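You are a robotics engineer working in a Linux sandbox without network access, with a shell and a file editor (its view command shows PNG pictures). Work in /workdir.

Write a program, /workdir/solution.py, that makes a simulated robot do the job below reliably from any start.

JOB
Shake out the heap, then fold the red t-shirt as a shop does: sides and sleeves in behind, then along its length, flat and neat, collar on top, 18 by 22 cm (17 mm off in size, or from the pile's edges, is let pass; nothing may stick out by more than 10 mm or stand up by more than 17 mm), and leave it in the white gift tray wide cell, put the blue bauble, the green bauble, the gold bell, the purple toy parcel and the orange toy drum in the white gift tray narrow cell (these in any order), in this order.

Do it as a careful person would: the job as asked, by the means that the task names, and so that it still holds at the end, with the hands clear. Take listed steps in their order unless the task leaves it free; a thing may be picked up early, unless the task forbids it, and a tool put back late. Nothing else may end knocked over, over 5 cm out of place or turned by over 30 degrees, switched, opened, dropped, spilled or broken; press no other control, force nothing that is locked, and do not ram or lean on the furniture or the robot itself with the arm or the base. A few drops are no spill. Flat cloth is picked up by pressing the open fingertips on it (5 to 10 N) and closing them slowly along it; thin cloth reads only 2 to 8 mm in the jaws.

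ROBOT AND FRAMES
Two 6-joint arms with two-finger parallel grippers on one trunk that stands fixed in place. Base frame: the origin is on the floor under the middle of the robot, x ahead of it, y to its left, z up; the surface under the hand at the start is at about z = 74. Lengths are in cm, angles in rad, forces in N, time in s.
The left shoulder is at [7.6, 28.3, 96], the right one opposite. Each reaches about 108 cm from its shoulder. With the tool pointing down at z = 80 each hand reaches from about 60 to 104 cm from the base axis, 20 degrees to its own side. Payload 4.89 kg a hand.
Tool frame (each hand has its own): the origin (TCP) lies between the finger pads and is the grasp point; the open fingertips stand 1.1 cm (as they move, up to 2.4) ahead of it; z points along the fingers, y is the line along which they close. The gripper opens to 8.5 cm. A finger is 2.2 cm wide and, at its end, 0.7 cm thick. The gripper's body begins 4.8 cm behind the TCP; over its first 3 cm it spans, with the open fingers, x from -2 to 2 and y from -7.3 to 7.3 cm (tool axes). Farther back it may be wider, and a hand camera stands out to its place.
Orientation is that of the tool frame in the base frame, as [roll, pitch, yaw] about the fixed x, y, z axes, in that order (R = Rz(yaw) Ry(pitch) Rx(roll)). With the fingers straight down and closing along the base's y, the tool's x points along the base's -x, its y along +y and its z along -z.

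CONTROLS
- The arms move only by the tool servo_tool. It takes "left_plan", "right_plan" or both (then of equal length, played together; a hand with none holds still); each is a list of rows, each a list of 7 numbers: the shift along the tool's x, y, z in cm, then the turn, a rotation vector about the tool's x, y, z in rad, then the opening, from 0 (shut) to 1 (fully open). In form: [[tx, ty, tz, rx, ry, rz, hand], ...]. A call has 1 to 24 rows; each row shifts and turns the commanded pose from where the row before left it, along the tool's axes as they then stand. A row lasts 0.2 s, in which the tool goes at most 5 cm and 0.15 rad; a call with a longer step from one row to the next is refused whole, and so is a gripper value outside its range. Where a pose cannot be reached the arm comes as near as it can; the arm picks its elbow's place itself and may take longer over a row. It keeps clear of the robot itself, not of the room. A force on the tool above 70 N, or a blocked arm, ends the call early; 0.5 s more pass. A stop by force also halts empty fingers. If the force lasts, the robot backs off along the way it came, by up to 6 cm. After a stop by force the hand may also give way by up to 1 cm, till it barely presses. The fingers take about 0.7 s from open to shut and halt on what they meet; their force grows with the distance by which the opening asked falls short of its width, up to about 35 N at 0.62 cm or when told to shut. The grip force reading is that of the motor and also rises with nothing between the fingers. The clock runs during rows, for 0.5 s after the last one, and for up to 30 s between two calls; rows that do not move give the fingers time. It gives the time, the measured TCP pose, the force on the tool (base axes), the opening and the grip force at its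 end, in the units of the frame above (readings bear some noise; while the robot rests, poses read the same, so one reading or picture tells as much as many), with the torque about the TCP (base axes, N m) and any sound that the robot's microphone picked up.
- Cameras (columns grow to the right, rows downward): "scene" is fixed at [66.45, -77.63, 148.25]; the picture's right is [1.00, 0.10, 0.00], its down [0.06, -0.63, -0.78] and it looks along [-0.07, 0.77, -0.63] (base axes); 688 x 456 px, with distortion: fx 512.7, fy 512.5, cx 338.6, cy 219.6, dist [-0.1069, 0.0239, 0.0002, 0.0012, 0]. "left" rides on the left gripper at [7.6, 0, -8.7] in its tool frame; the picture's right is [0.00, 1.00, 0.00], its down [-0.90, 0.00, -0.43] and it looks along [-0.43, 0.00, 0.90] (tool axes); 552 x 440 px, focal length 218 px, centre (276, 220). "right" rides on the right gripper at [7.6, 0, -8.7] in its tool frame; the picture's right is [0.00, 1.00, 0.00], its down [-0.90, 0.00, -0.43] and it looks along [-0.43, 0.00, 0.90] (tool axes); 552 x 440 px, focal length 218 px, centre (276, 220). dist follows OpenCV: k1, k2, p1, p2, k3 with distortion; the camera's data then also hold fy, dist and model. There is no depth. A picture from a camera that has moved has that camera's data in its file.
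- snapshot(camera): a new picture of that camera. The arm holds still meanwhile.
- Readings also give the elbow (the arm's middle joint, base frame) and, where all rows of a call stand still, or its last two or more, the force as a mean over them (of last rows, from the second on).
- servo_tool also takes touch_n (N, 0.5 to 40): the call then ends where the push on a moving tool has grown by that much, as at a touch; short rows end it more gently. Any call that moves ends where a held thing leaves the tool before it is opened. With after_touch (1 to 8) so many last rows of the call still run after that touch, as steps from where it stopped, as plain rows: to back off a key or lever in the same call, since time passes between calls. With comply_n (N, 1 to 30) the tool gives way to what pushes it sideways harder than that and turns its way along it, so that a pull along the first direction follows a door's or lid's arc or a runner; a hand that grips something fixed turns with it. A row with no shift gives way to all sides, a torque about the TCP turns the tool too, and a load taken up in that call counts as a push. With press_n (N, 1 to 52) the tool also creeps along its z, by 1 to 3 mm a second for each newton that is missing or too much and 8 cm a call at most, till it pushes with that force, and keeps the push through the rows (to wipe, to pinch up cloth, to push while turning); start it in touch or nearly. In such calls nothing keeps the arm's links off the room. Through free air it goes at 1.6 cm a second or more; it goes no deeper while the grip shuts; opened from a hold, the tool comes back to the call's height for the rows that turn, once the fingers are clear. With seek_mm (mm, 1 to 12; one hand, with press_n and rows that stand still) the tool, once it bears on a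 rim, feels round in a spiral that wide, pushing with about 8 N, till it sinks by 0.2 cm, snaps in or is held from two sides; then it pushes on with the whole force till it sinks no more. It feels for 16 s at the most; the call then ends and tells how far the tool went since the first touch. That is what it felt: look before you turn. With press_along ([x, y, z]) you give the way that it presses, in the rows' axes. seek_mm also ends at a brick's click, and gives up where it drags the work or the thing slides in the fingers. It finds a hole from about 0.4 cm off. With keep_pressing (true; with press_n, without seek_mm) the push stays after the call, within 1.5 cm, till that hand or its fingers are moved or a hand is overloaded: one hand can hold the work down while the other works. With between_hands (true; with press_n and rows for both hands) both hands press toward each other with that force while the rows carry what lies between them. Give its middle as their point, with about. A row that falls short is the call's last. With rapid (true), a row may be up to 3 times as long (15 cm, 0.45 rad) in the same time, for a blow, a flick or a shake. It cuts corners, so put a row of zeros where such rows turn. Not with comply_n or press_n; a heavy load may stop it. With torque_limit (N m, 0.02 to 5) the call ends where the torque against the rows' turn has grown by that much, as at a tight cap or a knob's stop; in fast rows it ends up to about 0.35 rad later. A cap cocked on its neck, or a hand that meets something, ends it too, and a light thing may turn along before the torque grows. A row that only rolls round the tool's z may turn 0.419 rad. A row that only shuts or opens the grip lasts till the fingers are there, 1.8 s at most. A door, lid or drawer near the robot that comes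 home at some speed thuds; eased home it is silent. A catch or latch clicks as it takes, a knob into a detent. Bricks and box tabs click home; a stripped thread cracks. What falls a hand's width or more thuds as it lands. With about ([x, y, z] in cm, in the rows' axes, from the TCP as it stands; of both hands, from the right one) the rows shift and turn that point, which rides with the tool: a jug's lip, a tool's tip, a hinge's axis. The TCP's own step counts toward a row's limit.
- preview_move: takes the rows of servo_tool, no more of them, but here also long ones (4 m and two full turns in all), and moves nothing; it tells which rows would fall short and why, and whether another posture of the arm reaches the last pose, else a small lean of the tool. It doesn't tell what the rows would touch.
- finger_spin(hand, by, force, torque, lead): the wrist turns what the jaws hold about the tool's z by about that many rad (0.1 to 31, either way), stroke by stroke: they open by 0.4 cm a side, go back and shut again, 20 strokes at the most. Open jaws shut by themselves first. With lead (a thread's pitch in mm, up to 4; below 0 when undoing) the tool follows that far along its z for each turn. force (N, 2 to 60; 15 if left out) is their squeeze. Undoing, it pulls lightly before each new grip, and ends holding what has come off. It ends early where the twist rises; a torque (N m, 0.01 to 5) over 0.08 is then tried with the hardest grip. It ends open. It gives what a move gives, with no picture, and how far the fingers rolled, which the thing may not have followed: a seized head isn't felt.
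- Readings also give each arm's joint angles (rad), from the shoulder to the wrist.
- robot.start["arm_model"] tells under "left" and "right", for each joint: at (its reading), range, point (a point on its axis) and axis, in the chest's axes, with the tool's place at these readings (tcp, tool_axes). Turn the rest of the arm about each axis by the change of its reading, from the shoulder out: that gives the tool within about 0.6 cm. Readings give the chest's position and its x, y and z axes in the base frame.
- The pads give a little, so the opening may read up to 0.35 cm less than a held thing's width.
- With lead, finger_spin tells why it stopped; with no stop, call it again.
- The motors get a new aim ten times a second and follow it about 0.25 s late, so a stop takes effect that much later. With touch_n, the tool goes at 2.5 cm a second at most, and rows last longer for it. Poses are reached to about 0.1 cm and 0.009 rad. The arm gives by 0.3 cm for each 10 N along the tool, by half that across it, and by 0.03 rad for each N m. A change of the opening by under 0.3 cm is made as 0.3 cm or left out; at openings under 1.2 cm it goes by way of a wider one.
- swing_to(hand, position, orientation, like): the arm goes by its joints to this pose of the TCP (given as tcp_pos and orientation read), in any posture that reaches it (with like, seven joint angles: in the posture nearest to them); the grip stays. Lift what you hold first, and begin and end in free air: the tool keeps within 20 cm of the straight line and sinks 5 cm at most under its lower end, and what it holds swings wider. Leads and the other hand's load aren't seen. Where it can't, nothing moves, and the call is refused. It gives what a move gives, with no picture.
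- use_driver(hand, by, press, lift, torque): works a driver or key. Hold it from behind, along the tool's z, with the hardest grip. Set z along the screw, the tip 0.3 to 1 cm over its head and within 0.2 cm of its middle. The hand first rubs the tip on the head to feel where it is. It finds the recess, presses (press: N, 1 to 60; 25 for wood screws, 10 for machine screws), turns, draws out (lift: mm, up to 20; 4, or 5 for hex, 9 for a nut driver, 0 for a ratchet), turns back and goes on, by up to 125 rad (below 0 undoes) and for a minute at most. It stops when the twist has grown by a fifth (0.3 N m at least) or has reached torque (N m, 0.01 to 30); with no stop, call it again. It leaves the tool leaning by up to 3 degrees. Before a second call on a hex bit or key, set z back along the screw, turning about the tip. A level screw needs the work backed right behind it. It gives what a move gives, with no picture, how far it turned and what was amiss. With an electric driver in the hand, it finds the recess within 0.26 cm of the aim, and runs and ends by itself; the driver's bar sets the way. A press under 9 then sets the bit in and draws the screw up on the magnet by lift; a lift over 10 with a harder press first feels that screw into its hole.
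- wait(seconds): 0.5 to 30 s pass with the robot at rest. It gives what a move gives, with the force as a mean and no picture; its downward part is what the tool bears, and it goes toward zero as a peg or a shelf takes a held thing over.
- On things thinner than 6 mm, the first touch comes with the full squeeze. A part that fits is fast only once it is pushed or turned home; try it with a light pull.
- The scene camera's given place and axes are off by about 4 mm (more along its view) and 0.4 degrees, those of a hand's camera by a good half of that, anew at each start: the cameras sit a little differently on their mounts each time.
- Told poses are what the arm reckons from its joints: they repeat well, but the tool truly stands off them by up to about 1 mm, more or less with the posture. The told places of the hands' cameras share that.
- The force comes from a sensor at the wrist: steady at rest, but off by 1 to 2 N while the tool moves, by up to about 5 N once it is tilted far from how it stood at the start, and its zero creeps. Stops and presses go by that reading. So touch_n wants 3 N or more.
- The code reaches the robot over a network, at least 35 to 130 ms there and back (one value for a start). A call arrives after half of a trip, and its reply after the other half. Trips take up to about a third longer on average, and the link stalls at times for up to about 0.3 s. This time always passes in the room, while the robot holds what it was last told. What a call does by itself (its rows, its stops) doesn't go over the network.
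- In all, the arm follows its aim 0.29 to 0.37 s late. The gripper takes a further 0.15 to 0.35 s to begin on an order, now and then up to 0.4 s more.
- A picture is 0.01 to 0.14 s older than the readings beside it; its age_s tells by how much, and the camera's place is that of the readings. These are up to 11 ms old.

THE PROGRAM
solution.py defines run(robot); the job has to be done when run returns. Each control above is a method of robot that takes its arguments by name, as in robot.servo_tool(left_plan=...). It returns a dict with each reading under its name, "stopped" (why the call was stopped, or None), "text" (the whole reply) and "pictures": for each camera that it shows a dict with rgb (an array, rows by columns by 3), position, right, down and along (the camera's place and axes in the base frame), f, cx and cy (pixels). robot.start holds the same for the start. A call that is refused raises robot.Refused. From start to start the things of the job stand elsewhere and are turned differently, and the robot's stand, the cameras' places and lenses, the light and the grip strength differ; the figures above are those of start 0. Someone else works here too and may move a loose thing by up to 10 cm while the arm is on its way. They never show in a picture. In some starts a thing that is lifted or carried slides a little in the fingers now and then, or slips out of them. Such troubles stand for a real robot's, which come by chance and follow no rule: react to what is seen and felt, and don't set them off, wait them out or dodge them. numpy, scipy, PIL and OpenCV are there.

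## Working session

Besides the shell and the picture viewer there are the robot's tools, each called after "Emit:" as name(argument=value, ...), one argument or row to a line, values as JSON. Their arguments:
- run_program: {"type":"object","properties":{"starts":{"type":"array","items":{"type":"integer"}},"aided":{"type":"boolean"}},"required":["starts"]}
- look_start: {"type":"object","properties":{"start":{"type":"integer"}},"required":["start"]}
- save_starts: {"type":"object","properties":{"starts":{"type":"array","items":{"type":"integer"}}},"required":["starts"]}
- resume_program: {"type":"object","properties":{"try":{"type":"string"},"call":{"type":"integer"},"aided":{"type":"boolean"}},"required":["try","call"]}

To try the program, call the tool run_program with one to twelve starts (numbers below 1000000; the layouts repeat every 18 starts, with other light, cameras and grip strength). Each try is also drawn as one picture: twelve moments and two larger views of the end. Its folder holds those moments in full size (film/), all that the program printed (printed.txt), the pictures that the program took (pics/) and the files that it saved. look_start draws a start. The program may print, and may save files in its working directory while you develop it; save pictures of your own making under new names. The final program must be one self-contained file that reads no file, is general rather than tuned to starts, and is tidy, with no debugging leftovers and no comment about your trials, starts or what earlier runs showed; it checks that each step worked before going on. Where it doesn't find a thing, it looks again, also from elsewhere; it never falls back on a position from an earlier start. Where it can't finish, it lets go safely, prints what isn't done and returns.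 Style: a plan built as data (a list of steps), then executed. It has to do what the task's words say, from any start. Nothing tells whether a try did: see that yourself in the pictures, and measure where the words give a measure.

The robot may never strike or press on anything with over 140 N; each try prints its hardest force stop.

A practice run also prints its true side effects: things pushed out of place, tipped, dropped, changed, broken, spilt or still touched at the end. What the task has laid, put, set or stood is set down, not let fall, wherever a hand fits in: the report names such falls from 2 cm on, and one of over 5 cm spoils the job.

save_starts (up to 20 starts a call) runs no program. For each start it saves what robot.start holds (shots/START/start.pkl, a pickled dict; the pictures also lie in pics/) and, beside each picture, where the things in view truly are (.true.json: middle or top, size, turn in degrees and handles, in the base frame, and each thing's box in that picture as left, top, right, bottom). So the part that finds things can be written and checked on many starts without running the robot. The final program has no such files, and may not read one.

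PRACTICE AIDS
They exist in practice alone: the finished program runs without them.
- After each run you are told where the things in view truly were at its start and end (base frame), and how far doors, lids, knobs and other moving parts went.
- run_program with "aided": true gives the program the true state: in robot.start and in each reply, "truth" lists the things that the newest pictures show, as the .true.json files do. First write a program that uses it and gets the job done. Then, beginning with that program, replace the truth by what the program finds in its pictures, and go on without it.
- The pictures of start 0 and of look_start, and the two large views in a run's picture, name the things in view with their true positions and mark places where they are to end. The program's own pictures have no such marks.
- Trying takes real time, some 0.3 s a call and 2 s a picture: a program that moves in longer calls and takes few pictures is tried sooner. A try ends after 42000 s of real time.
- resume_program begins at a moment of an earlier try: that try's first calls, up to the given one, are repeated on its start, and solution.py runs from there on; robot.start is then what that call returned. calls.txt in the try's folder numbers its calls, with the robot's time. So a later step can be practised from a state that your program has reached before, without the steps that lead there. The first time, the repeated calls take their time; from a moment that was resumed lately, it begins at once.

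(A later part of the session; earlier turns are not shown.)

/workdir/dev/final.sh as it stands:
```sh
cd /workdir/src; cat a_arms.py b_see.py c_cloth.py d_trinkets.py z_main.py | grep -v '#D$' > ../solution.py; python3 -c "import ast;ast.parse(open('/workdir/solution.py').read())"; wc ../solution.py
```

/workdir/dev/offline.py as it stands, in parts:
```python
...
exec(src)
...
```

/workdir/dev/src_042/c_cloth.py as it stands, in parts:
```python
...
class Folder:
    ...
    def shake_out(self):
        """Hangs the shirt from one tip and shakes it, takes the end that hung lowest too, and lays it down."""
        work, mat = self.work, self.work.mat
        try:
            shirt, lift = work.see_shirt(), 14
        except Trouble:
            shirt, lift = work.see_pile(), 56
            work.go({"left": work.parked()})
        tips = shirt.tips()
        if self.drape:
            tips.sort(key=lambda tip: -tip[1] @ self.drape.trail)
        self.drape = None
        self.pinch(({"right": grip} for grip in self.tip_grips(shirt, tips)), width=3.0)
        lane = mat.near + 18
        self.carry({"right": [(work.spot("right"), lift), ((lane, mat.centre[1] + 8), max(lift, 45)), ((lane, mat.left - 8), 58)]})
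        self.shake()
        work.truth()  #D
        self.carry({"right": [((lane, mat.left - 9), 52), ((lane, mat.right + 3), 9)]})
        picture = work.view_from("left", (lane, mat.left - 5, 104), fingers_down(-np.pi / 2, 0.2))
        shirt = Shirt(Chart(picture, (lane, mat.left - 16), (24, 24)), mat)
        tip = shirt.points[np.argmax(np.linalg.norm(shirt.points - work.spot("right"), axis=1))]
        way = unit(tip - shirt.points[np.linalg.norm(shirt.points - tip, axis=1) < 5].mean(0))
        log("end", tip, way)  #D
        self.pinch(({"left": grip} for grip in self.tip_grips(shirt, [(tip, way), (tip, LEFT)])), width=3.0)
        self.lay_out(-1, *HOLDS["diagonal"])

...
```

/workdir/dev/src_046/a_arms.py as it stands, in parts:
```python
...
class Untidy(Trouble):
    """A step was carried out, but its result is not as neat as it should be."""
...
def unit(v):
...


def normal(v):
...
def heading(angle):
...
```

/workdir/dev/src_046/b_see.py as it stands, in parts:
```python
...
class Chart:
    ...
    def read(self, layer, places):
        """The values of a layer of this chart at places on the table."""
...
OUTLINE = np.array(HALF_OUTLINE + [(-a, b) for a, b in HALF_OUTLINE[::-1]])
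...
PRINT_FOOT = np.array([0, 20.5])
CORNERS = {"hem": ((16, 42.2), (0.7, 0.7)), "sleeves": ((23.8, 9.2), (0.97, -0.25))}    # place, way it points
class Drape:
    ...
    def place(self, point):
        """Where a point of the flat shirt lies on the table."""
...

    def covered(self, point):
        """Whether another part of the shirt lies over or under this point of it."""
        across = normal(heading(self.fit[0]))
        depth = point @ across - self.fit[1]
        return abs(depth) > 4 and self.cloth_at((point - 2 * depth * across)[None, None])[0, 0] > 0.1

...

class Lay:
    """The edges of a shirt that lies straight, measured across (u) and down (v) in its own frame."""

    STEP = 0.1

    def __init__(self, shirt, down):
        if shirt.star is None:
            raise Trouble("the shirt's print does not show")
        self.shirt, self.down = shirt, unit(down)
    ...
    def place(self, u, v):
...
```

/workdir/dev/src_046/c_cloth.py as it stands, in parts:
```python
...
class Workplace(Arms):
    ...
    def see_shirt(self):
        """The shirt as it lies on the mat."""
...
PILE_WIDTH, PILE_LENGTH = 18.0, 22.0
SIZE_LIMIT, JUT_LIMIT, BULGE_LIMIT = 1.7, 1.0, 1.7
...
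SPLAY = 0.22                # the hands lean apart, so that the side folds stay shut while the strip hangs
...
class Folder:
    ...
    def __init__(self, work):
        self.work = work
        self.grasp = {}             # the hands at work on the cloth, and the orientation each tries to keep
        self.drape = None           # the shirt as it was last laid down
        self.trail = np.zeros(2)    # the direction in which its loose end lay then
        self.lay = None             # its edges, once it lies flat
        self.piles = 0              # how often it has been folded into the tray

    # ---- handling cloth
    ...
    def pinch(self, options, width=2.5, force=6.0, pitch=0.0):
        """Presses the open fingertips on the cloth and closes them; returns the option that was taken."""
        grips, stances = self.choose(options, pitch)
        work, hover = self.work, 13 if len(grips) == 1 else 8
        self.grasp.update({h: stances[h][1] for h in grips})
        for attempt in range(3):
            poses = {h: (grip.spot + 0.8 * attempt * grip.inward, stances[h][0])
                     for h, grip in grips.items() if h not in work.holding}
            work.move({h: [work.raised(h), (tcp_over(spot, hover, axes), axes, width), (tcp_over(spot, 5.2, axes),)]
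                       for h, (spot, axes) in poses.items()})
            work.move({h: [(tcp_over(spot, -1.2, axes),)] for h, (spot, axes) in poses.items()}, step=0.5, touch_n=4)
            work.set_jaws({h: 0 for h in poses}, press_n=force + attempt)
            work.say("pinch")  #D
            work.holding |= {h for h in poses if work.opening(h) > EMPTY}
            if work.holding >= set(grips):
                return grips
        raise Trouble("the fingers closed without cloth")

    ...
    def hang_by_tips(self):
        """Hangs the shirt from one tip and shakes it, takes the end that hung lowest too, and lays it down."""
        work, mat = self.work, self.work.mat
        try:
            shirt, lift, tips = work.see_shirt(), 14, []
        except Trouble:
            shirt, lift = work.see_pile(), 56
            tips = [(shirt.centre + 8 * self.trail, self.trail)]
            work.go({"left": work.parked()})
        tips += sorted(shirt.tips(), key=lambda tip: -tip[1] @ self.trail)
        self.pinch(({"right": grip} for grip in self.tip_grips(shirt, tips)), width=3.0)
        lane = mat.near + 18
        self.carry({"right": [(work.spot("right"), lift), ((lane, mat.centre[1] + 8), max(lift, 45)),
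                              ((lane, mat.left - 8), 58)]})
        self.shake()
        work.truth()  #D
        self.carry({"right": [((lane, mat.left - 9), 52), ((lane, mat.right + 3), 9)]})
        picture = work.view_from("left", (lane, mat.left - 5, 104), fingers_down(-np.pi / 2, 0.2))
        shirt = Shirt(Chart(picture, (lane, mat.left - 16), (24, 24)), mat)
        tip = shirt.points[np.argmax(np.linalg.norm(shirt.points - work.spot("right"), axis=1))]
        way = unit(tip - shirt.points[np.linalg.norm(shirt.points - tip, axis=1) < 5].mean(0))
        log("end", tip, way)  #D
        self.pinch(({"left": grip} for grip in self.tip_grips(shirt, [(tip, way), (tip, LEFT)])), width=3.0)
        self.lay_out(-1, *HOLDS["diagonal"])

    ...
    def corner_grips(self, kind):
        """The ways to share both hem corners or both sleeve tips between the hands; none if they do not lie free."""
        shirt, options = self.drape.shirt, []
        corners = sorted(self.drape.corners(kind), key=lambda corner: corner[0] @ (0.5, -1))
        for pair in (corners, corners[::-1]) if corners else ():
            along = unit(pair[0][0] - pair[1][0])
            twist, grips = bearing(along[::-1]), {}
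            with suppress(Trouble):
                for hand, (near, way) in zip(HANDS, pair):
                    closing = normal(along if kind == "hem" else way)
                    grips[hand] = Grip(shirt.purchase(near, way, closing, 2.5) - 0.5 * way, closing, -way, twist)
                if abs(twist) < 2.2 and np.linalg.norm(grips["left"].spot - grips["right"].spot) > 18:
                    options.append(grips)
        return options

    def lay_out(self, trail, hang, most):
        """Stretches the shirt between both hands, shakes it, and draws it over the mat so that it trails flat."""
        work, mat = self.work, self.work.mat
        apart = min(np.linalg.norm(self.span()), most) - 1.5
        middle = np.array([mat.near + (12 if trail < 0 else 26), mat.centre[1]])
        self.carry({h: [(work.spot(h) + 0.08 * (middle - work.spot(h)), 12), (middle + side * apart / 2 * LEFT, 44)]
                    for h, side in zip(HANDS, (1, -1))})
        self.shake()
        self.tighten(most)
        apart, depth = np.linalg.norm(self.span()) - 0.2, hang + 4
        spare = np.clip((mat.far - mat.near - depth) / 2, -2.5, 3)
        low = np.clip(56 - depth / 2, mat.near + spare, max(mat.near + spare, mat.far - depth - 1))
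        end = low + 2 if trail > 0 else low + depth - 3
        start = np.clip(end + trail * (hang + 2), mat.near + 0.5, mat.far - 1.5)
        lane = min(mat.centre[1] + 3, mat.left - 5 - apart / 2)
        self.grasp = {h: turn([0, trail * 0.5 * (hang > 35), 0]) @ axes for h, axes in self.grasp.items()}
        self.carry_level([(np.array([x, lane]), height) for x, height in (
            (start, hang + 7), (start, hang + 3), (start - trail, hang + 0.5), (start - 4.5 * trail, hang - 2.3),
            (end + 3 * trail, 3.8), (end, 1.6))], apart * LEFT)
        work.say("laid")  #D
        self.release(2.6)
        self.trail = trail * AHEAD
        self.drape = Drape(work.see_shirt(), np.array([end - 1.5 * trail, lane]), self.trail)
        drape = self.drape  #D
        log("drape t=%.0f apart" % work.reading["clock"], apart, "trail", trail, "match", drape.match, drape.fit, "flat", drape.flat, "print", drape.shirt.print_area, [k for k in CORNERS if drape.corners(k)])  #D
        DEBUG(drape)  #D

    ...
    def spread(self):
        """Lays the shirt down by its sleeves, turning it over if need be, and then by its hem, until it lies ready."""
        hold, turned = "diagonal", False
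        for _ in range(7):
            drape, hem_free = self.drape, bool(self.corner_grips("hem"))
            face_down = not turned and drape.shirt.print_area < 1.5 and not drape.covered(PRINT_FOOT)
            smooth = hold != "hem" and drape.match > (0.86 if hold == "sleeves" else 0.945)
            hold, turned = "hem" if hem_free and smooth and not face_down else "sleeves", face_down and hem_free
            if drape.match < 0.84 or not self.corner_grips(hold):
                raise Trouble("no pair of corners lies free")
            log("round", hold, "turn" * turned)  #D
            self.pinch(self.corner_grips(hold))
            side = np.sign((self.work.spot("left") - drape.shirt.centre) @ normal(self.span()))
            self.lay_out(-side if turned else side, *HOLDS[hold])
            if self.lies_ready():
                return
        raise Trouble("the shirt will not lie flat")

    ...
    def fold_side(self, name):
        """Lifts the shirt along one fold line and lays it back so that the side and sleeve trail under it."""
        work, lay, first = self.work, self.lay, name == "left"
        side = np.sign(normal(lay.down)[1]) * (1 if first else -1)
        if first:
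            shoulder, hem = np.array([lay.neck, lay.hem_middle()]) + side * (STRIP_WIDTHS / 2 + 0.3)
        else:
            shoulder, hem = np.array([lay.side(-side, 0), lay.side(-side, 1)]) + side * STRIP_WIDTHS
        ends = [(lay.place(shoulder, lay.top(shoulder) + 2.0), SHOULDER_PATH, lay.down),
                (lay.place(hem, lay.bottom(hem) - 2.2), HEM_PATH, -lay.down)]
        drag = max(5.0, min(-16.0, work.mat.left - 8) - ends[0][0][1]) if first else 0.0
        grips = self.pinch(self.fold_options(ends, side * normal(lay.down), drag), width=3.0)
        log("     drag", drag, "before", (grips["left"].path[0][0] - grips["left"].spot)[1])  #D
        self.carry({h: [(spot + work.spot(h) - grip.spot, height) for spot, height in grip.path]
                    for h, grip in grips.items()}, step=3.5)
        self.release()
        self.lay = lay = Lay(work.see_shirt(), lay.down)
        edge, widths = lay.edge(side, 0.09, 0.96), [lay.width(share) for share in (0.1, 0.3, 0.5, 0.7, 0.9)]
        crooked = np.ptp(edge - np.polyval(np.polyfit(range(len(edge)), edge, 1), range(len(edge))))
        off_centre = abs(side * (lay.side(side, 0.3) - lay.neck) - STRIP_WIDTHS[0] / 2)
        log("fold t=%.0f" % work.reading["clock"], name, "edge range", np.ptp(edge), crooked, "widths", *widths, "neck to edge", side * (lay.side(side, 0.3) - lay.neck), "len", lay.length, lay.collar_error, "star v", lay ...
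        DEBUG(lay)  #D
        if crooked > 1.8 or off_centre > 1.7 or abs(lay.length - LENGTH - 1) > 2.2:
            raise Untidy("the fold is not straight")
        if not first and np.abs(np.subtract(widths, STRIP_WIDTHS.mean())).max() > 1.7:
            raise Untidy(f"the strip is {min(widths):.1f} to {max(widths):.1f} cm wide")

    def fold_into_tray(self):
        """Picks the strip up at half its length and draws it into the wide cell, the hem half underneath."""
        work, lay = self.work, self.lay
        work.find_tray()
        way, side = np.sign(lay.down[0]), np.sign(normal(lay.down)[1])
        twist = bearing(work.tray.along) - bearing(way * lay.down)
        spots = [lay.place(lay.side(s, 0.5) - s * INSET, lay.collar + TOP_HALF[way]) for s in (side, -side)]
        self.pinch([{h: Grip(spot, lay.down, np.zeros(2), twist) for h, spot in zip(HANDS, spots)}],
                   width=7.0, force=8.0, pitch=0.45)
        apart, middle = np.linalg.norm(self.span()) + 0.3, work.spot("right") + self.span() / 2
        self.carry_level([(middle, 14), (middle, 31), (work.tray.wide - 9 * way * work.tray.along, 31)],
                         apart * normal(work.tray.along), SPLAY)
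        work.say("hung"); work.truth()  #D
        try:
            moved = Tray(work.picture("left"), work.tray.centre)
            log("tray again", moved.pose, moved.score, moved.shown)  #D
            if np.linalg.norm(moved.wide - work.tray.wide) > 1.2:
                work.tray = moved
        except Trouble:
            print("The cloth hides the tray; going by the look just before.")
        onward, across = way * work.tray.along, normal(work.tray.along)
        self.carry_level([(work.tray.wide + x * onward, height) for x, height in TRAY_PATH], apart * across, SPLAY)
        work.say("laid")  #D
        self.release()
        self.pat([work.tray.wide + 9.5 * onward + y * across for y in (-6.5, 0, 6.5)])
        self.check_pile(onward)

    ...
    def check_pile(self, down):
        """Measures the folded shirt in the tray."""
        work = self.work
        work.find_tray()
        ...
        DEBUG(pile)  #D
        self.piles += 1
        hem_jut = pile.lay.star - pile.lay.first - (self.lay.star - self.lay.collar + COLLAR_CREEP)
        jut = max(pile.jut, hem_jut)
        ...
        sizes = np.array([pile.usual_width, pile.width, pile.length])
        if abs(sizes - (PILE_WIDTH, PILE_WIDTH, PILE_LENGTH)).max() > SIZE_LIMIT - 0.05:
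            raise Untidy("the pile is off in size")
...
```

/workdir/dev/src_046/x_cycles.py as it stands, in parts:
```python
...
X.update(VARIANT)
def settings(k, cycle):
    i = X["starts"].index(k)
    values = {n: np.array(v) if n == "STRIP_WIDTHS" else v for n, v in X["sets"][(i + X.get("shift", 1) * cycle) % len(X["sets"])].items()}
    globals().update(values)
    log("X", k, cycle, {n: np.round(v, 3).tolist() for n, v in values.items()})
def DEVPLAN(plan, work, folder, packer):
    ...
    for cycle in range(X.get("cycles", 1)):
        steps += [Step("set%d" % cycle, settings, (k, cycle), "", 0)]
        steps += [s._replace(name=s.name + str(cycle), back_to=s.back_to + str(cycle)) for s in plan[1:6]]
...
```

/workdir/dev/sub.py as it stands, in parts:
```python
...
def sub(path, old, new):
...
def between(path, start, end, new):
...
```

```bash
cd /workdir && python3 dev/tab2.py '042_*' '043_*' '044_*' '045_*'
```

```text
042_0   [17.2,17.2] 2.0 0.4 1.5 0.35 4.3     | 15.9 16.7 18.1 n 9.0 7.7 t3.2 | L22.2 W16.6 U16.0 15.8 16.1 16.2 h4.2(4.4) b1.1 j 0.2 0.4 1.5 -1
042_0   [16.6,16.4] 4.5 -0.4 0.0 0.0 3.2     | 16.5 16.7 16.7 n 8.3 8.6 t3.3 | L21.9 W19.1 U17.9 18.7 17.6 15.6 h4.3(4.4) b1.5 j 0.6 0.6 0.3 +1
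042_0   [17.2,17.2] 2.0 -0.4 0.0 0.35 5.3    | 16.8 17.1 17.3 n 8.5 8.0 t2.6 | L21.6 W17.1 U16.0 16.0 15.5 16.1 h4.1(4.3) b1.2 j 0.9 0.2 0.7 +1
042_3   [16.6,17.2] 4.5 -0.4 1.5 0.35 5.3    | 16.6 16.8 18.2 n 7.7 9.0 t2.3 | L21.7 W16.6 U16.4 15.9 16.4 16.1 h3.8(3.9) b0.9 j 0.1 0.1 0.6 -1
042_3   [17.2,16.4] 2.0 0.4 0.0 0.0 4.3      | 17.2 17.2 17.2 n 8.0 9.6 t2.9 | L21.9 W18.5 U18.1 18.1 18.4 17.1 h4.0(4.2) b1.2 j 0.2 0.2 0.4 -1
042_3   [16.6,17.2] 4.5 -0.4 1.5 0.35 3.2    | 15.3 15.8 17.6 n 8.2 8.7 t3.2 | L21.9 W15.7 U15.1 15.3 15.0 15.0 h4.8(4.9) b1.5 j 0.3 0.3 1.0 -1
042_4   [17.2,16.4] 4.5 0.4 0.0 0.35 4.3     | 17.2 16.3 16.7 n 8.4 9.4 t3.5 | L21.3 W18.7 U17.3 18.6 16.9 16.8 h4.5(4.7) b1.9 j 0.6 0.8 0.6 -1
042_6   [16.6,17.2] 2.0 0.4 1.5 0.0 3.2      | 17.2 16.5 17.3 n 8.9 7.4 t3.0 | L21.7 W20.6 U19.0 20.4 18.8 16.5 h4.1(4.0) b1.2 j 0.9 0.7 0.9 -1
042_6   [17.2,16.4] 4.5 -0.4 0.0 0.35 5.3    | 16.1 15.7 16.6 n 8.7 7.7 t2.7 | L21.7 W16.1 U15.7 16.1 15.6 15.3 h4.0(4.0) b1.1 j 0.3 0.1 0.7 -1
042_6   [17.2,16.4] 4.5 0.4 1.5 0.0 4.3      | 16.4 16.3 16.8 n 8.6 7.8 t3.7 | L21.6 W18.1 U17.6 17.1 17.8 15.8 h4.0(4.0) b0.8 j 0.2 0.3 1.7 +1
042_7   [16.6,16.4] 4.5 -0.4 1.5 0.35 4.3    | 17.1 16.7 16.9 n 8.6 7.5 t3.1 | L21.7 W18.0 U17.6 17.2 17.8 17.3 h5.1(5.1) b2.2 j 0.2 0.2 1.1 -1
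042_7   [17.2,17.2] 2.0 0.4 0.0 0.0 5.3      | 16.9 16.2 17.0 n 8.8 7.9 t2.8 | L21.8 W19.4 U18.2 19.1 18.0 16.3 h3.6(3.7) b0.8 j 0.8 0.4 0.7 +1
042_7   [16.6,16.4] 2.0 -0.4 0.0 0.0 3.2     | 16.4 16.3 16.3 n 8.6 7.8 t2.7 | L21.8 W19.9 U18.5 19.7 18.3 15.9 h3.6(3.7) b0.9 j 0.6 0.8 1.1 +1
042_10  [16.6,16.4] 2.0 0.4 0.0 0.35 4.3     | 17.0 16.1 16.2 n 8.4 8.3 t2.4 | L21.1 W16.3 U15.8 15.2 15.7 15.7 h5.0(5.2) b1.9 j 0.2 0.3 0.5 -1
042_10  [17.2,17.2] 4.5 -0.4 1.5 0.0 5.3     | 17.1 17.1 18.7 n 8.3 8.5 t3.2 | L21.5 W18.6 U17.9 18.5 17.9 16.0 h3.6(3.7) b1.1 j 0.3 0.4 0.9 -1
042_10  [17.2,17.2] 4.5 -0.4 0.0 0.0 3.2     | 17.4 17.0 17.1 n 8.4 9.0 t2.6 | L22.4 W20.0 U18.5 18.6 18.9 16.5 h3.2(3.2) b0.9 j 0.9 0.6 0.8 +1
042_12  [17.2,16.4] 2.0 -0.4 1.5 0.0 5.3     | 16.9 16.0 16.1 n 8.1 8.0 t4.6 | L22.8 W17.2 U15.6 14.8 15.8 15.5 h5.6(5.7) b2.4 j 0.9 0.7 0.9 -1
042_12  [16.6,17.2] 4.5 0.4 0.0 0.35 4.3     | 16.2 16.3 16.9 n 8.3 8.4 t2.5 | L22.3 W16.9 U16.0 14.4 16.1 15.6 h4.0(4.3) b1.2 j 0.4 0.5 0.9 +1
042_12  [17.2,16.4] 4.5 0.4 0.0 0.35 3.2     | 16.4 16.3 15.6 n 8.6 8.0 t3.0 | L21.6 W16.6 U15.9 16.2 15.7 15.6 h4.2(4.2) b1.4 j 0.6 0.1 0.4 +1
042_13  [17.2,17.2] 2.0 -0.4 0.0 0.35 3.2    | 17.6 16.9 17.1 n 8.3 9.0 t2.8 | L22.2 W17.0 U16.6 16.6 16.8 16.1 h4.7(4.6) b1.5 j 0.2 0.2 1.2 -1
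042_13  [16.6,16.4] 4.5 0.4 1.5 0.0 5.3      | 16.5 16.3 17.1 n 8.1 8.6 t2.9 | L21.9 W20.4 U18.3 20.2 18.2 16.1 h3.8(3.8) b1.5 j 1.0 1.1 0.9 -1
042_13  [17.2,16.4] 2.0 -0.4 1.5 0.0 4.3     | 18.1 17.4 16.1 n 9.2 7.8 t3.7 | L22.0 W18.5 U17.7 15.2 18.1 16.6 h4.4(4.5) b1.8 j 0.6 0.2 0.3 +1
042_14  [17.2,17.2] 4.5 -0.4 0.0 0.0 4.3     | 18.1 16.9 16.5 n 8.2 9.1 t2.6 | L21.6 W19.5 U17.9 19.2 17.7 15.8 h3.5(3.5) b1.1 j 1.0 0.6 0.8 -1
042_14  [16.6,16.4] 2.0 0.4 1.5 0.35 3.2     | 16.1 15.6 16.1 n 8.5 7.8 t2.6 | L20.7 W16.7 U16.2 16.3 16.2 15.2 h4.5(4.5) b1.2 j 0.3 0.2 0.8 -1
042_14  [17.2,17.2] 2.0 0.4 1.5 0.35 5.3     | 18.2 17.9 18.1 n 8.9 8.4 t3.1 | L21.5 W19.0 U18.4 18.0 18.7 17.8 h3.5(3.7) b0.6 j 0.3 0.3 1.4 -1
042_15  [16.6,17.2] 4.5 0.4 0.0 0.0 4.3      | 16.1 15.9 16.7 n 8.0 8.3 t3.3 | L21.9 W20.7 U18.1 19.2 18.3 15.8 h3.8(3.9) b1.1 j 1.5 1.1 0.5 +1
042_16  [17.2,16.4] 4.5 0.4 1.5 0.0 3.2      | 16.7 16.1 16.5 n 8.4 8.5 t3.1 | L22.1 W20.0 U17.8 19.8 17.3 15.5 h3.8(3.9) b1.1 j 1.0 1.2 0.7 -1
042_16  [16.6,17.2] 2.0 -0.4 0.0 0.35 4.3    | 16.1 16.0 16.8 n 8.4 8.2 t3.0 | L20.2 W16.5 U15.6 15.3 15.7 15.7 h4.8(4.9) b0.9 j 0.4 0.5 0.8 -1
042_16  [16.6,17.2] 4.5 0.4 0.0 0.0 5.3      | 16.3 16.7 17.4 n 8.7 8.1 t3.0 | L22.1 W19.9 U18.1 18.7 18.0 15.7 h3.8(4.0) b1.4 j 1.0 0.8 0.8 +1
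042_17  [16.6,16.4] 2.0 -0.4 0.0 0.0 5.3     | 15.6 15.5 16.1 n 7.6 8.7 t2.7 | L21.7 W18.2 U16.9 18.0 16.7 14.1 h4.1(4.2) b1.4 j 0.6 0.7 1.1 -1
042_17  [17.2,17.2] 4.5 0.4 1.5 0.35 3.2     | 16.3 16.5 17.5 n 8.3 8.6 t2.8 | L21.3 W17.7 U16.9 17.5 17.1 15.9 h4.1(4.0) b1.2 j 0.5 0.3 0.8 -1
042_17  [16.6,17.2] 2.0 0.4 1.5 0.0 4.3      | 16.3 16.3 17.8 n 8.1 8.0 t2.6 | L22.2 W20.8 U18.9 20.4 18.7 16.1 h3.1(3.2) b0.9 j 1.1 0.8 0.6 +1
043_0   0.2 [18.0,17.7] 4.3                  | 17.9 17.7 17.3 n 9.3 7.9 t2.5 | L22.5 W19.5 U18.3 18.5 18.6 17.3 h4.0(3.9) b1.1 j 0.6 0.6 1.3 -1
043_0   0.28 [18.4,18.1] 4.3                 | 18.7 17.3 17.9 n 8.9 9.2 t3.8 | L21.1 W18.2 U17.8 17.4 17.9 17.9 h5.0(5.2) b2.1 j 0.2 0.2 0.6 -1
043_1   0.28 [18.4,18.1] 4.3                 | 18.4 18.2 18.1 n 9.2 9.1 t2.3 | L22.2 W19.8 U18.1 19.5 18.0 17.4 h3.8(3.9) b1.4 j 0.7 1.0 1.3 -1
043_1   0.36 [18.7,18.4] 4.3                 | 19.0 17.2 17.9 n 8.8 9.2 t3.3 | L21.7 W19.3 U18.5 18.9 18.7 17.0 h4.7(4.8) b2.1 j 0.4 0.4 1.3 -1
043_2   0.36 [18.7,18.4] 4.3                 | 19.1 18.1 18.7 n 9.4 9.1 t2.5 | L21.6 W20.0 U19.1 19.8 18.8 18.4 h4.3(4.3) b1.5 j 0.3 0.6 0.9 -1
043_2   0.2 [18.0,17.7] 5.3                  | 17.9 17.7 17.3 n 8.8 9.0 t2.2 | L22.6 W20.8 U19.5 19.2 20.0 17.7 h3.1(3.8) b0.8 j 0.7 0.6 0.4 +1
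043_4   0.2 [18.0,17.7] 5.3                  | 18.3 17.9 18.4 n 8.8 9.1 t2.6 | L21.9 W19.6 U18.7 18.8 18.9 17.2 h3.6(3.8) b0.9 j 0.4 0.5 1.0 -1
043_4   0.28 [18.4,18.1] 5.3                 | 18.9 17.8 17.4 n 9.1 9.4 t3.4 | L21.9 W19.8 U18.6 16.9 19.4 17.6 h4.2(4.3) b1.2 j 0.9 0.3 0.7 +1
043_5   0.28 [18.4,18.1] 5.3                 | 19.4 18.6 18.7 n 9.4 9.2 t2.3 | L22.1 W20.8 U20.0 20.1 20.3 19.2 h4.2(4.9) b1.6 j 0.4 0.4 0.6 -1
043_8   0.36 [18.7,18.4] 5.3                 | 19.6 18.7 18.4 n 9.3 9.5 t3.2 | L20.7 W22.1 U19.6 21.8 19.6 18.3 h4.3(4.5) b1.4 j 1.4 1.1 1.0 -1
043_8   0.2 [18.0,17.7] 4.3                  | 17.8 15.5 18.1 n 9.4 7.9 t3.8 | L22.1 W19.9 U18.0 19.3 18.0 15.7 h4.4(4.5) b1.6 j 0.4 1.5 0.9 -1
043_9   0.2 [18.0,17.7] 4.3                  | 17.9 17.5 17.4 n 9.1 8.5 t3.0 | L21.5 W19.3 U18.2 19.2 18.2 16.9 h4.0(3.9) b1.5 j 0.3 0.8 0.7 -1
043_9   0.28 [18.4,18.1] 4.3                 | 18.5 17.7 17.3 n 9.8 8.2 t2.4 | L22.6 W19.1 U18.0 16.6 18.4 17.6 h3.9(3.8) b1.2 j 0.3 0.8 0.9 -1
043_11  0.28 [18.4,18.1] 4.3                 | 17.9 17.9 17.9 n 9.7 9.1 t2.6 | L22.1 W20.4 U18.8 19.9 19.0 18.0 h3.8(3.8) b1.1 j 1.3 0.3 0.9 -1
043_11  0.36 [18.7,18.4] 4.3                 | 18.4 17.4 17.9 n 9.2 8.7 t3.0 | L21.3 W19.2 U18.2 18.7 18.4 17.1 h5.0(5.0) b1.8 j 0.8 0.2 0.5 +1
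043_13  0.36 [18.7,18.4] 4.3                 | 19.2 19.3 18.2 n 9.4 9.6 t2.8 | L22.0 W20.0 U19.5 19.3 19.7 18.8 h4.1(4.1) b1.5 j 0.2 0.3 1.3 -1
043_13  0.2 [18.0,17.7] 5.3                  | 18.4 17.5 17.1 n 8.1 9.2 t3.4 | L21.1 W17.6 U16.4 16.0 16.1 16.3 h4.4(4.4) b1.2 j 1.0 0.2 0.3 +1
043_14  0.2 [18.0,17.7] 5.3                  | 18.5 17.7 18.0 n 8.6 9.1 t2.3 | L21.4 W18.3 U17.7 17.9 17.8 17.0 h3.7(3.7) b1.2 j 0.4 0.2 1.0 -1
043_14  0.28 [18.4,18.1] 5.3                 | 18.6 18.1 18.7 n 8.8 9.7 t2.4 | L22.4 W19.1 U18.3 16.1 18.5 17.5 h3.6(3.6) b1.1 j 0.5 0.3 1.1 +1
043_15  0.28 [18.4,18.1] 5.3                 | 18.3 18.5 17.9 n 9.2 9.2 t3.0 | L22.3 W19.3 U18.6 19.1 18.4 18.1 h3.9(4.4) b0.9 j 0.4 0.3 1.0 -1
043_15  0.36 [18.7,18.4] 5.3                 | 18.7 18.5 18.9 n 9.3 9.5 t2.9 | L21.8 W18.5 U17.9 16.1 17.9 18.1 h4.5(4.9) b1.6 j 0.2 0.4 0.9 -1
043_17  0.36 [18.7,18.4] 5.3                 | 18.9 18.9 18.6 n 9.8 9.1 t2.2 | L22.3 W18.7 U18.4 18.1 18.3 18.4 h4.2(4.5) b1.4 j 0.2 0.1 1.0 -1
043_17  0.2 [18.0,17.7] 4.3                  | 17.5 17.5 17.2 n 8.9 8.9 t2.2 | L22.3 W18.6 U18.1 17.4 18.3 17.4 h3.0(3.3) b0.6 j 0.2 0.3 0.4 -1
045_0                                        | 17.5 17.5 17.2 n 9.2 8.9 t2.2 | L19.1 W20.7 U18.4 17.7 19.0 15.4 h5.5(5.7) b1.8 j 1.5 0.7 0.5 -1
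```

```bash
cd /workdir && cat dev/sub.py dev/replay.py dev/d46.py | head -150; nproc; ls /tmp/drapes.pkl
```

```text
A,B,C,D,Z=['/workdir/src/'+n for n in ('a_arms.py','b_see.py','c_cloth.py','d_trinkets.py','z_main.py')]
def sub(path, old, new):
    s=open(path).read()
    assert s.count(old)==1, (path, old, s.count(old))
    open(path,'w').write(s.replace(old,new))
def between(path, start, end, new):
    s=open(path).read()
    assert s.count(start)==1,(start,s.count(start))
    a=s.index(start); b=s.index(end,a) if end else len(s)
    open(path,'w').write(s[:a]+new+s[b:])
"""dry run: ideal servo, hand pictures of a run replayed in order"""
import sys,os,pickle,glob,time,traceback
sys.path.insert(0,'/workdir/dev'); os.makedirs('/tmp/replay',exist_ok=True); os.chdir('/tmp/replay')
from tools import load
exec(open('/workdir/solution.py').read())
R='/workdir/runs/%s/pics/'%sys.argv[1]
class Fake:
    class Refused(Exception): pass
    def __init__(s):
        s.start=pickle.load(open('/workdir/shots/12/start.pkl','rb')); s.r=dict(s.start); s.n=0; s.thick=0.3
        s.q={h:[f for f in sorted(glob.glob(R+'*%s.png'%h)) if '/000_' not in f] for h in HANDS}
    def snapshot(s,camera):
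        if camera=='scene': return {}
        if not s.q[camera]: raise SystemExit('out of pictures')
        return {'pictures':{camera:load(s.q[camera].pop(0))}}
    def preview_move(s,**k):
        assert all(len(v)<=24 for v in k.values()) and len({len(v) for v in k.values()})==1
        return {'text':'fine'}
    def servo_tool(s,**k):
        r=s.r=dict(s.r); r['stopped']=None; s.n+=1
        assert len({len(v) for n,v in k.items() if 'plan' in n})==1
        for h in HANDS:
            rows=k.get(h+'_plan')
            if not rows: continue
            assert len(rows)<=24
            if 'touch_n' in k: rows=rows[:-2]; r['stopped']='as much as was asked'
            p=np.array(r[h+'_tcp_pos'],float); R=Rotation.from_euler('xyz',r[h+'_orientation']).as_matrix()
            for w in rows:
                m=3 if k.get('rapid') else 1
                assert np.linalg.norm(w[:3])<=5*m and np.linalg.norm(w[3:6])<=.15*m,w
                p=p+R@w[:3]; R=R@turn(w[3:6])
            r[h+'_tcp_pos']=p.tolist(); r[h+'_orientation']=Rotation.from_matrix(R).as_euler('xyz').tolist(); r[h+'_opening']=max(s.thick,rows[-1][6]*8.5)
        r['clock']+=0.2*max(len(v) for n,v in k.items() if 'plan' in n)+0.6
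        return r
open('log.txt','w')
f=Fake()
Packer.gripping=lambda s:True
run(f)
exec(open('/workdir/dev/offline.py').read())
import json
num=lambda f:int(os.path.basename(f).split('_')[0])
out=[]
for d in sorted(glob.glob('/workdir/runs/'+sys.argv[1])):
    fs=sorted([f for f in glob.glob(d+'/pics/*.png') if 'scene' not in f and num(f)>0],key=num)
    pos=[json.load(open(f.replace('.png','.json')))['position'] for f in fs]
    mats=[f for f,p in zip(fs,pos) if p[2]>128.5 and 'right' in f]
    P=load(mats[-1]); mat=Mat(Chart(P,P['position'][:2]+(6,0),(45,60),height=0))
    for i,f in enumerate(fs[:-1]):
        c=json.load(open(f.replace('.png','.json')))
        if 'left' in f and abs(c['right'][0])>0.9 and abs(pos[i][0]-mat.near-18)<0.7 and pos[i][1]<mat.left+6:
            P=load(fs[i+1]); middle=np.array([mat.near+24,mat.centre[1]])
            try: shirt=Shirt(Chart(P,middle,(34,42)),mat)
            except Trouble: continue
            depth=35; spare=np.clip((mat.far-mat.near-depth)/2,-2.5,3); low=np.clip(56-depth/2,mat.near+spare,max(mat.near+spare,mat.far-depth-1)); end=low+depth-3
            dr=Drape(shirt,np.array([end+1.5,mat.centre[1]]),-AHEAD)
            out.append((d[-2:],num(fs[i+1]),dr))
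pickle.dump([(a,b,dr.__dict__|{'shirt':None},dr.shirt.chart.rgb.astype(np.uint8),dr.shirt.chart.corner,dr.shirt.mask) for a,b,dr in out],open('/tmp/drapes.pkl','wb'))
print(len(out))
2
/tmp/drapes.pkl
```

```bash
cd /workdir && cat > /tmp/ed1.py <<'EOF'
exec(open('/workdir/dev/sub.py').read())
between(B,'    def covered(self, point):','class Lay:','''    def room(self, point):
        """How far this point of the shirt lies clear of the part beyond the crease; below 0 it may be covered."""
        across = normal(heading(self.fit[0]))
        depth = point @ across - self.fit[1]
        gap = -cv2.pointPolygonTest(OUTLINE.astype(np.float32), tuple(point - 2 * depth * across), True)
        return max(4 - abs(depth), gap - 0.2 * (abs(depth) - 4))

    def corners(self, kind):
        """The hem corners or sleeve tips that lie free, as (place, way it points), the freest first."""
        found = []
        for side in (1, -1):
            corner, way = np.array(CORNERS[kind]) * (side, 1)
            inner = corner - 2.5 * way
            pointing = unit(self.place(inner) - self.place(inner - 4 * way))
            found.append((self.room(inner), self.place(inner) + 2.5 * pointing, pointing))
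        return [entry[1:] for entry in sorted(found, key=lambda entry: -entry[0]) if entry[0] > 0]


''')
sub(C,'for pair in (corners, corners[::-1]) if corners else ():','for pair in (corners, corners[::-1]) if len(corners) == 2 else ():')
sub(C,'and not drape.covered(PRINT_FOOT)','and drape.room(PRINT_FOOT) > 0')
sub(C,'''            shirt, lift, tips = work.see_shirt(), 14, []
''','''            shirt, lift = work.see_shirt(), 14
            tips = self.drape.corners("sleeves") if self.drape and self.drape.match > 0.85 else []
''')
sub(C,'''        self.grasp.update({h: stances[h][1] for h in grips})
''','''        self.grasp.update({h: stances[h][1] for h in grips})
        self.drape = None
''')
sub(C,'self.drape = None           # the shirt as it was last laid down','self.drape = None           # the shirt as it was last laid down, until it is picked up again')
sub(C,'''        self.piles = 0              # how often it has been folded into the tray
''','''        self.splay = SPLAY          # goes up after a pile that came out too wide, and down after a narrow one
''')
sub(C,'apart * normal(work.tray.along), SPLAY)','apart * normal(work.tray.along), self.splay)')
sub(C,'apart * across, SPLAY)','apart * across, self.splay)')
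sub(C,'''        self.piles += 1
''','''        self.splay = np.clip(self.splay + 0.12 * ((pile.usual_width + pile.width) / 2 - PILE_WIDTH), 0.1, 0.36)
''')
between(C,'        if abs(sizes - (PILE_WIDTH',None,'''        if abs(sizes - (PILE_WIDTH, PILE_WIDTH, PILE_LENGTH)).max() > SIZE_LIMIT:
            raise Untidy("the pile is off in size")
        if jut > JUT_LIMIT:
            raise Untidy("something sticks out of the pile")
        if pile.bulge > BULGE_LIMIT:
            raise Untidy("the pile is not flat")
''')
sub(C,'if crooked > 1.8 or','if crooked > 2.2 or')
sub(C,'STRIP_WIDTHS.mean())).max() > 1.7:','STRIP_WIDTHS.mean())).max() > 2.0:')
sub('/workdir/src/x_cycles.py','def settings(k, cycle):','def settings(k, cycle, folder):')
sub('/workdir/src/x_cycles.py','    globals().update(values)\n','    globals().update(values); folder.splay = SPLAY\n')
sub('/workdir/src/x_cycles.py','settings, (k, cycle),','settings, (k, cycle, folder),')
EOF
python3 /tmp/ed1.py && bash dev/final.sh && python3 dev/replay.py 046_start1009; python3 dev/replay.py 046_start1017
```

```text
 1308  8164 68646 ../solution.py
   2 s  Done: find the mat.
  53 s  Done: shake out the heap.
 123 s  Done: spread the shirt.
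 141 s  Done: fold the left side in.
 159 s  Done: fold the right side in.
The pile is 17.0 to 17.5 cm wide, 22.8 cm long and 3.9 cm high; its edges stick out by 0.7 cm, the hem by 0.1 cm, and it stands up by 1.0 cm.
 203 s  Done: fold it into the wide cell.
 213 s  Done: find the trinkets.
 236 s  Done: pack the purple toy parcel.
 263 s  Done: pack the orange toy drum.
 289 s  Done: pack the gold bell.
 312 s  Done: pack the blue bauble.
 333 s  Done: pack the green bauble.
 336 s  Done: see all five in the narrow cell.
All steps are done.
   2 s  Done: find the mat.
  51 s  Done: shake out the heap.
 121 s  Done: spread the shirt.
 139 s  Done: fold the left side in.
 157 s  Done: fold the right side in.
The pile is 16.6 to 18.1 cm wide, 21.9 cm long and 4.2 cm high; its edges stick out by 1.0 cm, the hem by 0.5 cm, and it stands up by 0.9 cm.
 200 s  Could not fold it into the wide cell: something sticks out of the pile.
 389 s  Done: shake out the heap.
 437 s  Done: spread the shirt.
 454 s  Done: fold the left side in.
 472 s  Done: fold the right side in.
The pile is 16.8 to 17.8 cm wide, 21.4 cm long and 4.1 cm high; its edges stick out by 0.7 cm, the hem by -0.0 cm, and it stands up by 1.1 cm.
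 516 s  Done: fold it into the wide cell.
 525 s  Done: find the trinkets.
 547 s  Done: pack the purple toy parcel.
 573 s  Done: pack the orange toy drum.
 599 s  Done: pack the gold bell.
 620 s  Done: pack the blue bauble.
 641 s  Done: pack the green bauble.
 645 s  Done: see all five in the narrow cell.
All steps are done.
```

```bash
cd /workdir && bash dev/xb.sh "dict(starts=[0,2,3,8,10,11,12,13,14,15,16,17], cycles=1, sets=[dict(SPLAY=0.24, STRIP_WIDTHS=(17.3,17.5), INSET=3.2), dict(SPLAY=0.26, STRIP_WIDTHS=(17.3,17.5), INSET=2.3)])" x_cycles.py && python3 dev/replay.py 043_start0 | head -12
```

```text
   2 s  Done: find the mat.
   2 s  Done: set0.
  49 s  Done: shake out the heap0.
Traceback (most recent call last):
  File "/workdir/dev/replay.py", line 38, in <module>
    run(f)
    ~~~^^^
  File "<string>", line 1344, in run
  File "<string>", line 990, in spread
TypeError: can't multiply sequence by non-int of type 'numpy.bool'
```

```bash
cd /workdir && sed -i 's/"turn" \* turned)/"turn" * bool(turned))/' src/c_cloth.py && sed -i 's/\[k for k in CORNERS if drape.corners(k)\]/{k: len(drape.corners(k)) for k in CORNERS}/' src/c_cloth.py && bash dev/xb.sh "dict(starts=[0,2,3,8,10,11,12,13,14,15,16,17], cycles=1, sets=[dict(SPLAY=0.24, STRIP_WIDTHS=(17.3,17.5), INSET=3.2), dict(SPLAY=0.26, STRIP_WIDTHS=(17.3,17.5), INSET=2.3)])" x_cycles.py && python3 dev/replay.py 043_start0 | head -12
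```

```text
   2 s  Done: find the mat.
   2 s  Done: set0.
  49 s  Done: shake out the heap0.
  75 s  Done: spread the shirt0.
  92 s  Done: fold the left side in0.
 111 s  Done: fold the right side in0.
The pile is 18.3 to 19.5 cm wide, 22.5 cm long and 4.0 cm high; its edges stick out by 0.9 cm, the hem by 0.8 cm, and it stands up by 1.1 cm.
 154 s  Done: fold it into the wide cell0.
All steps are done.
```

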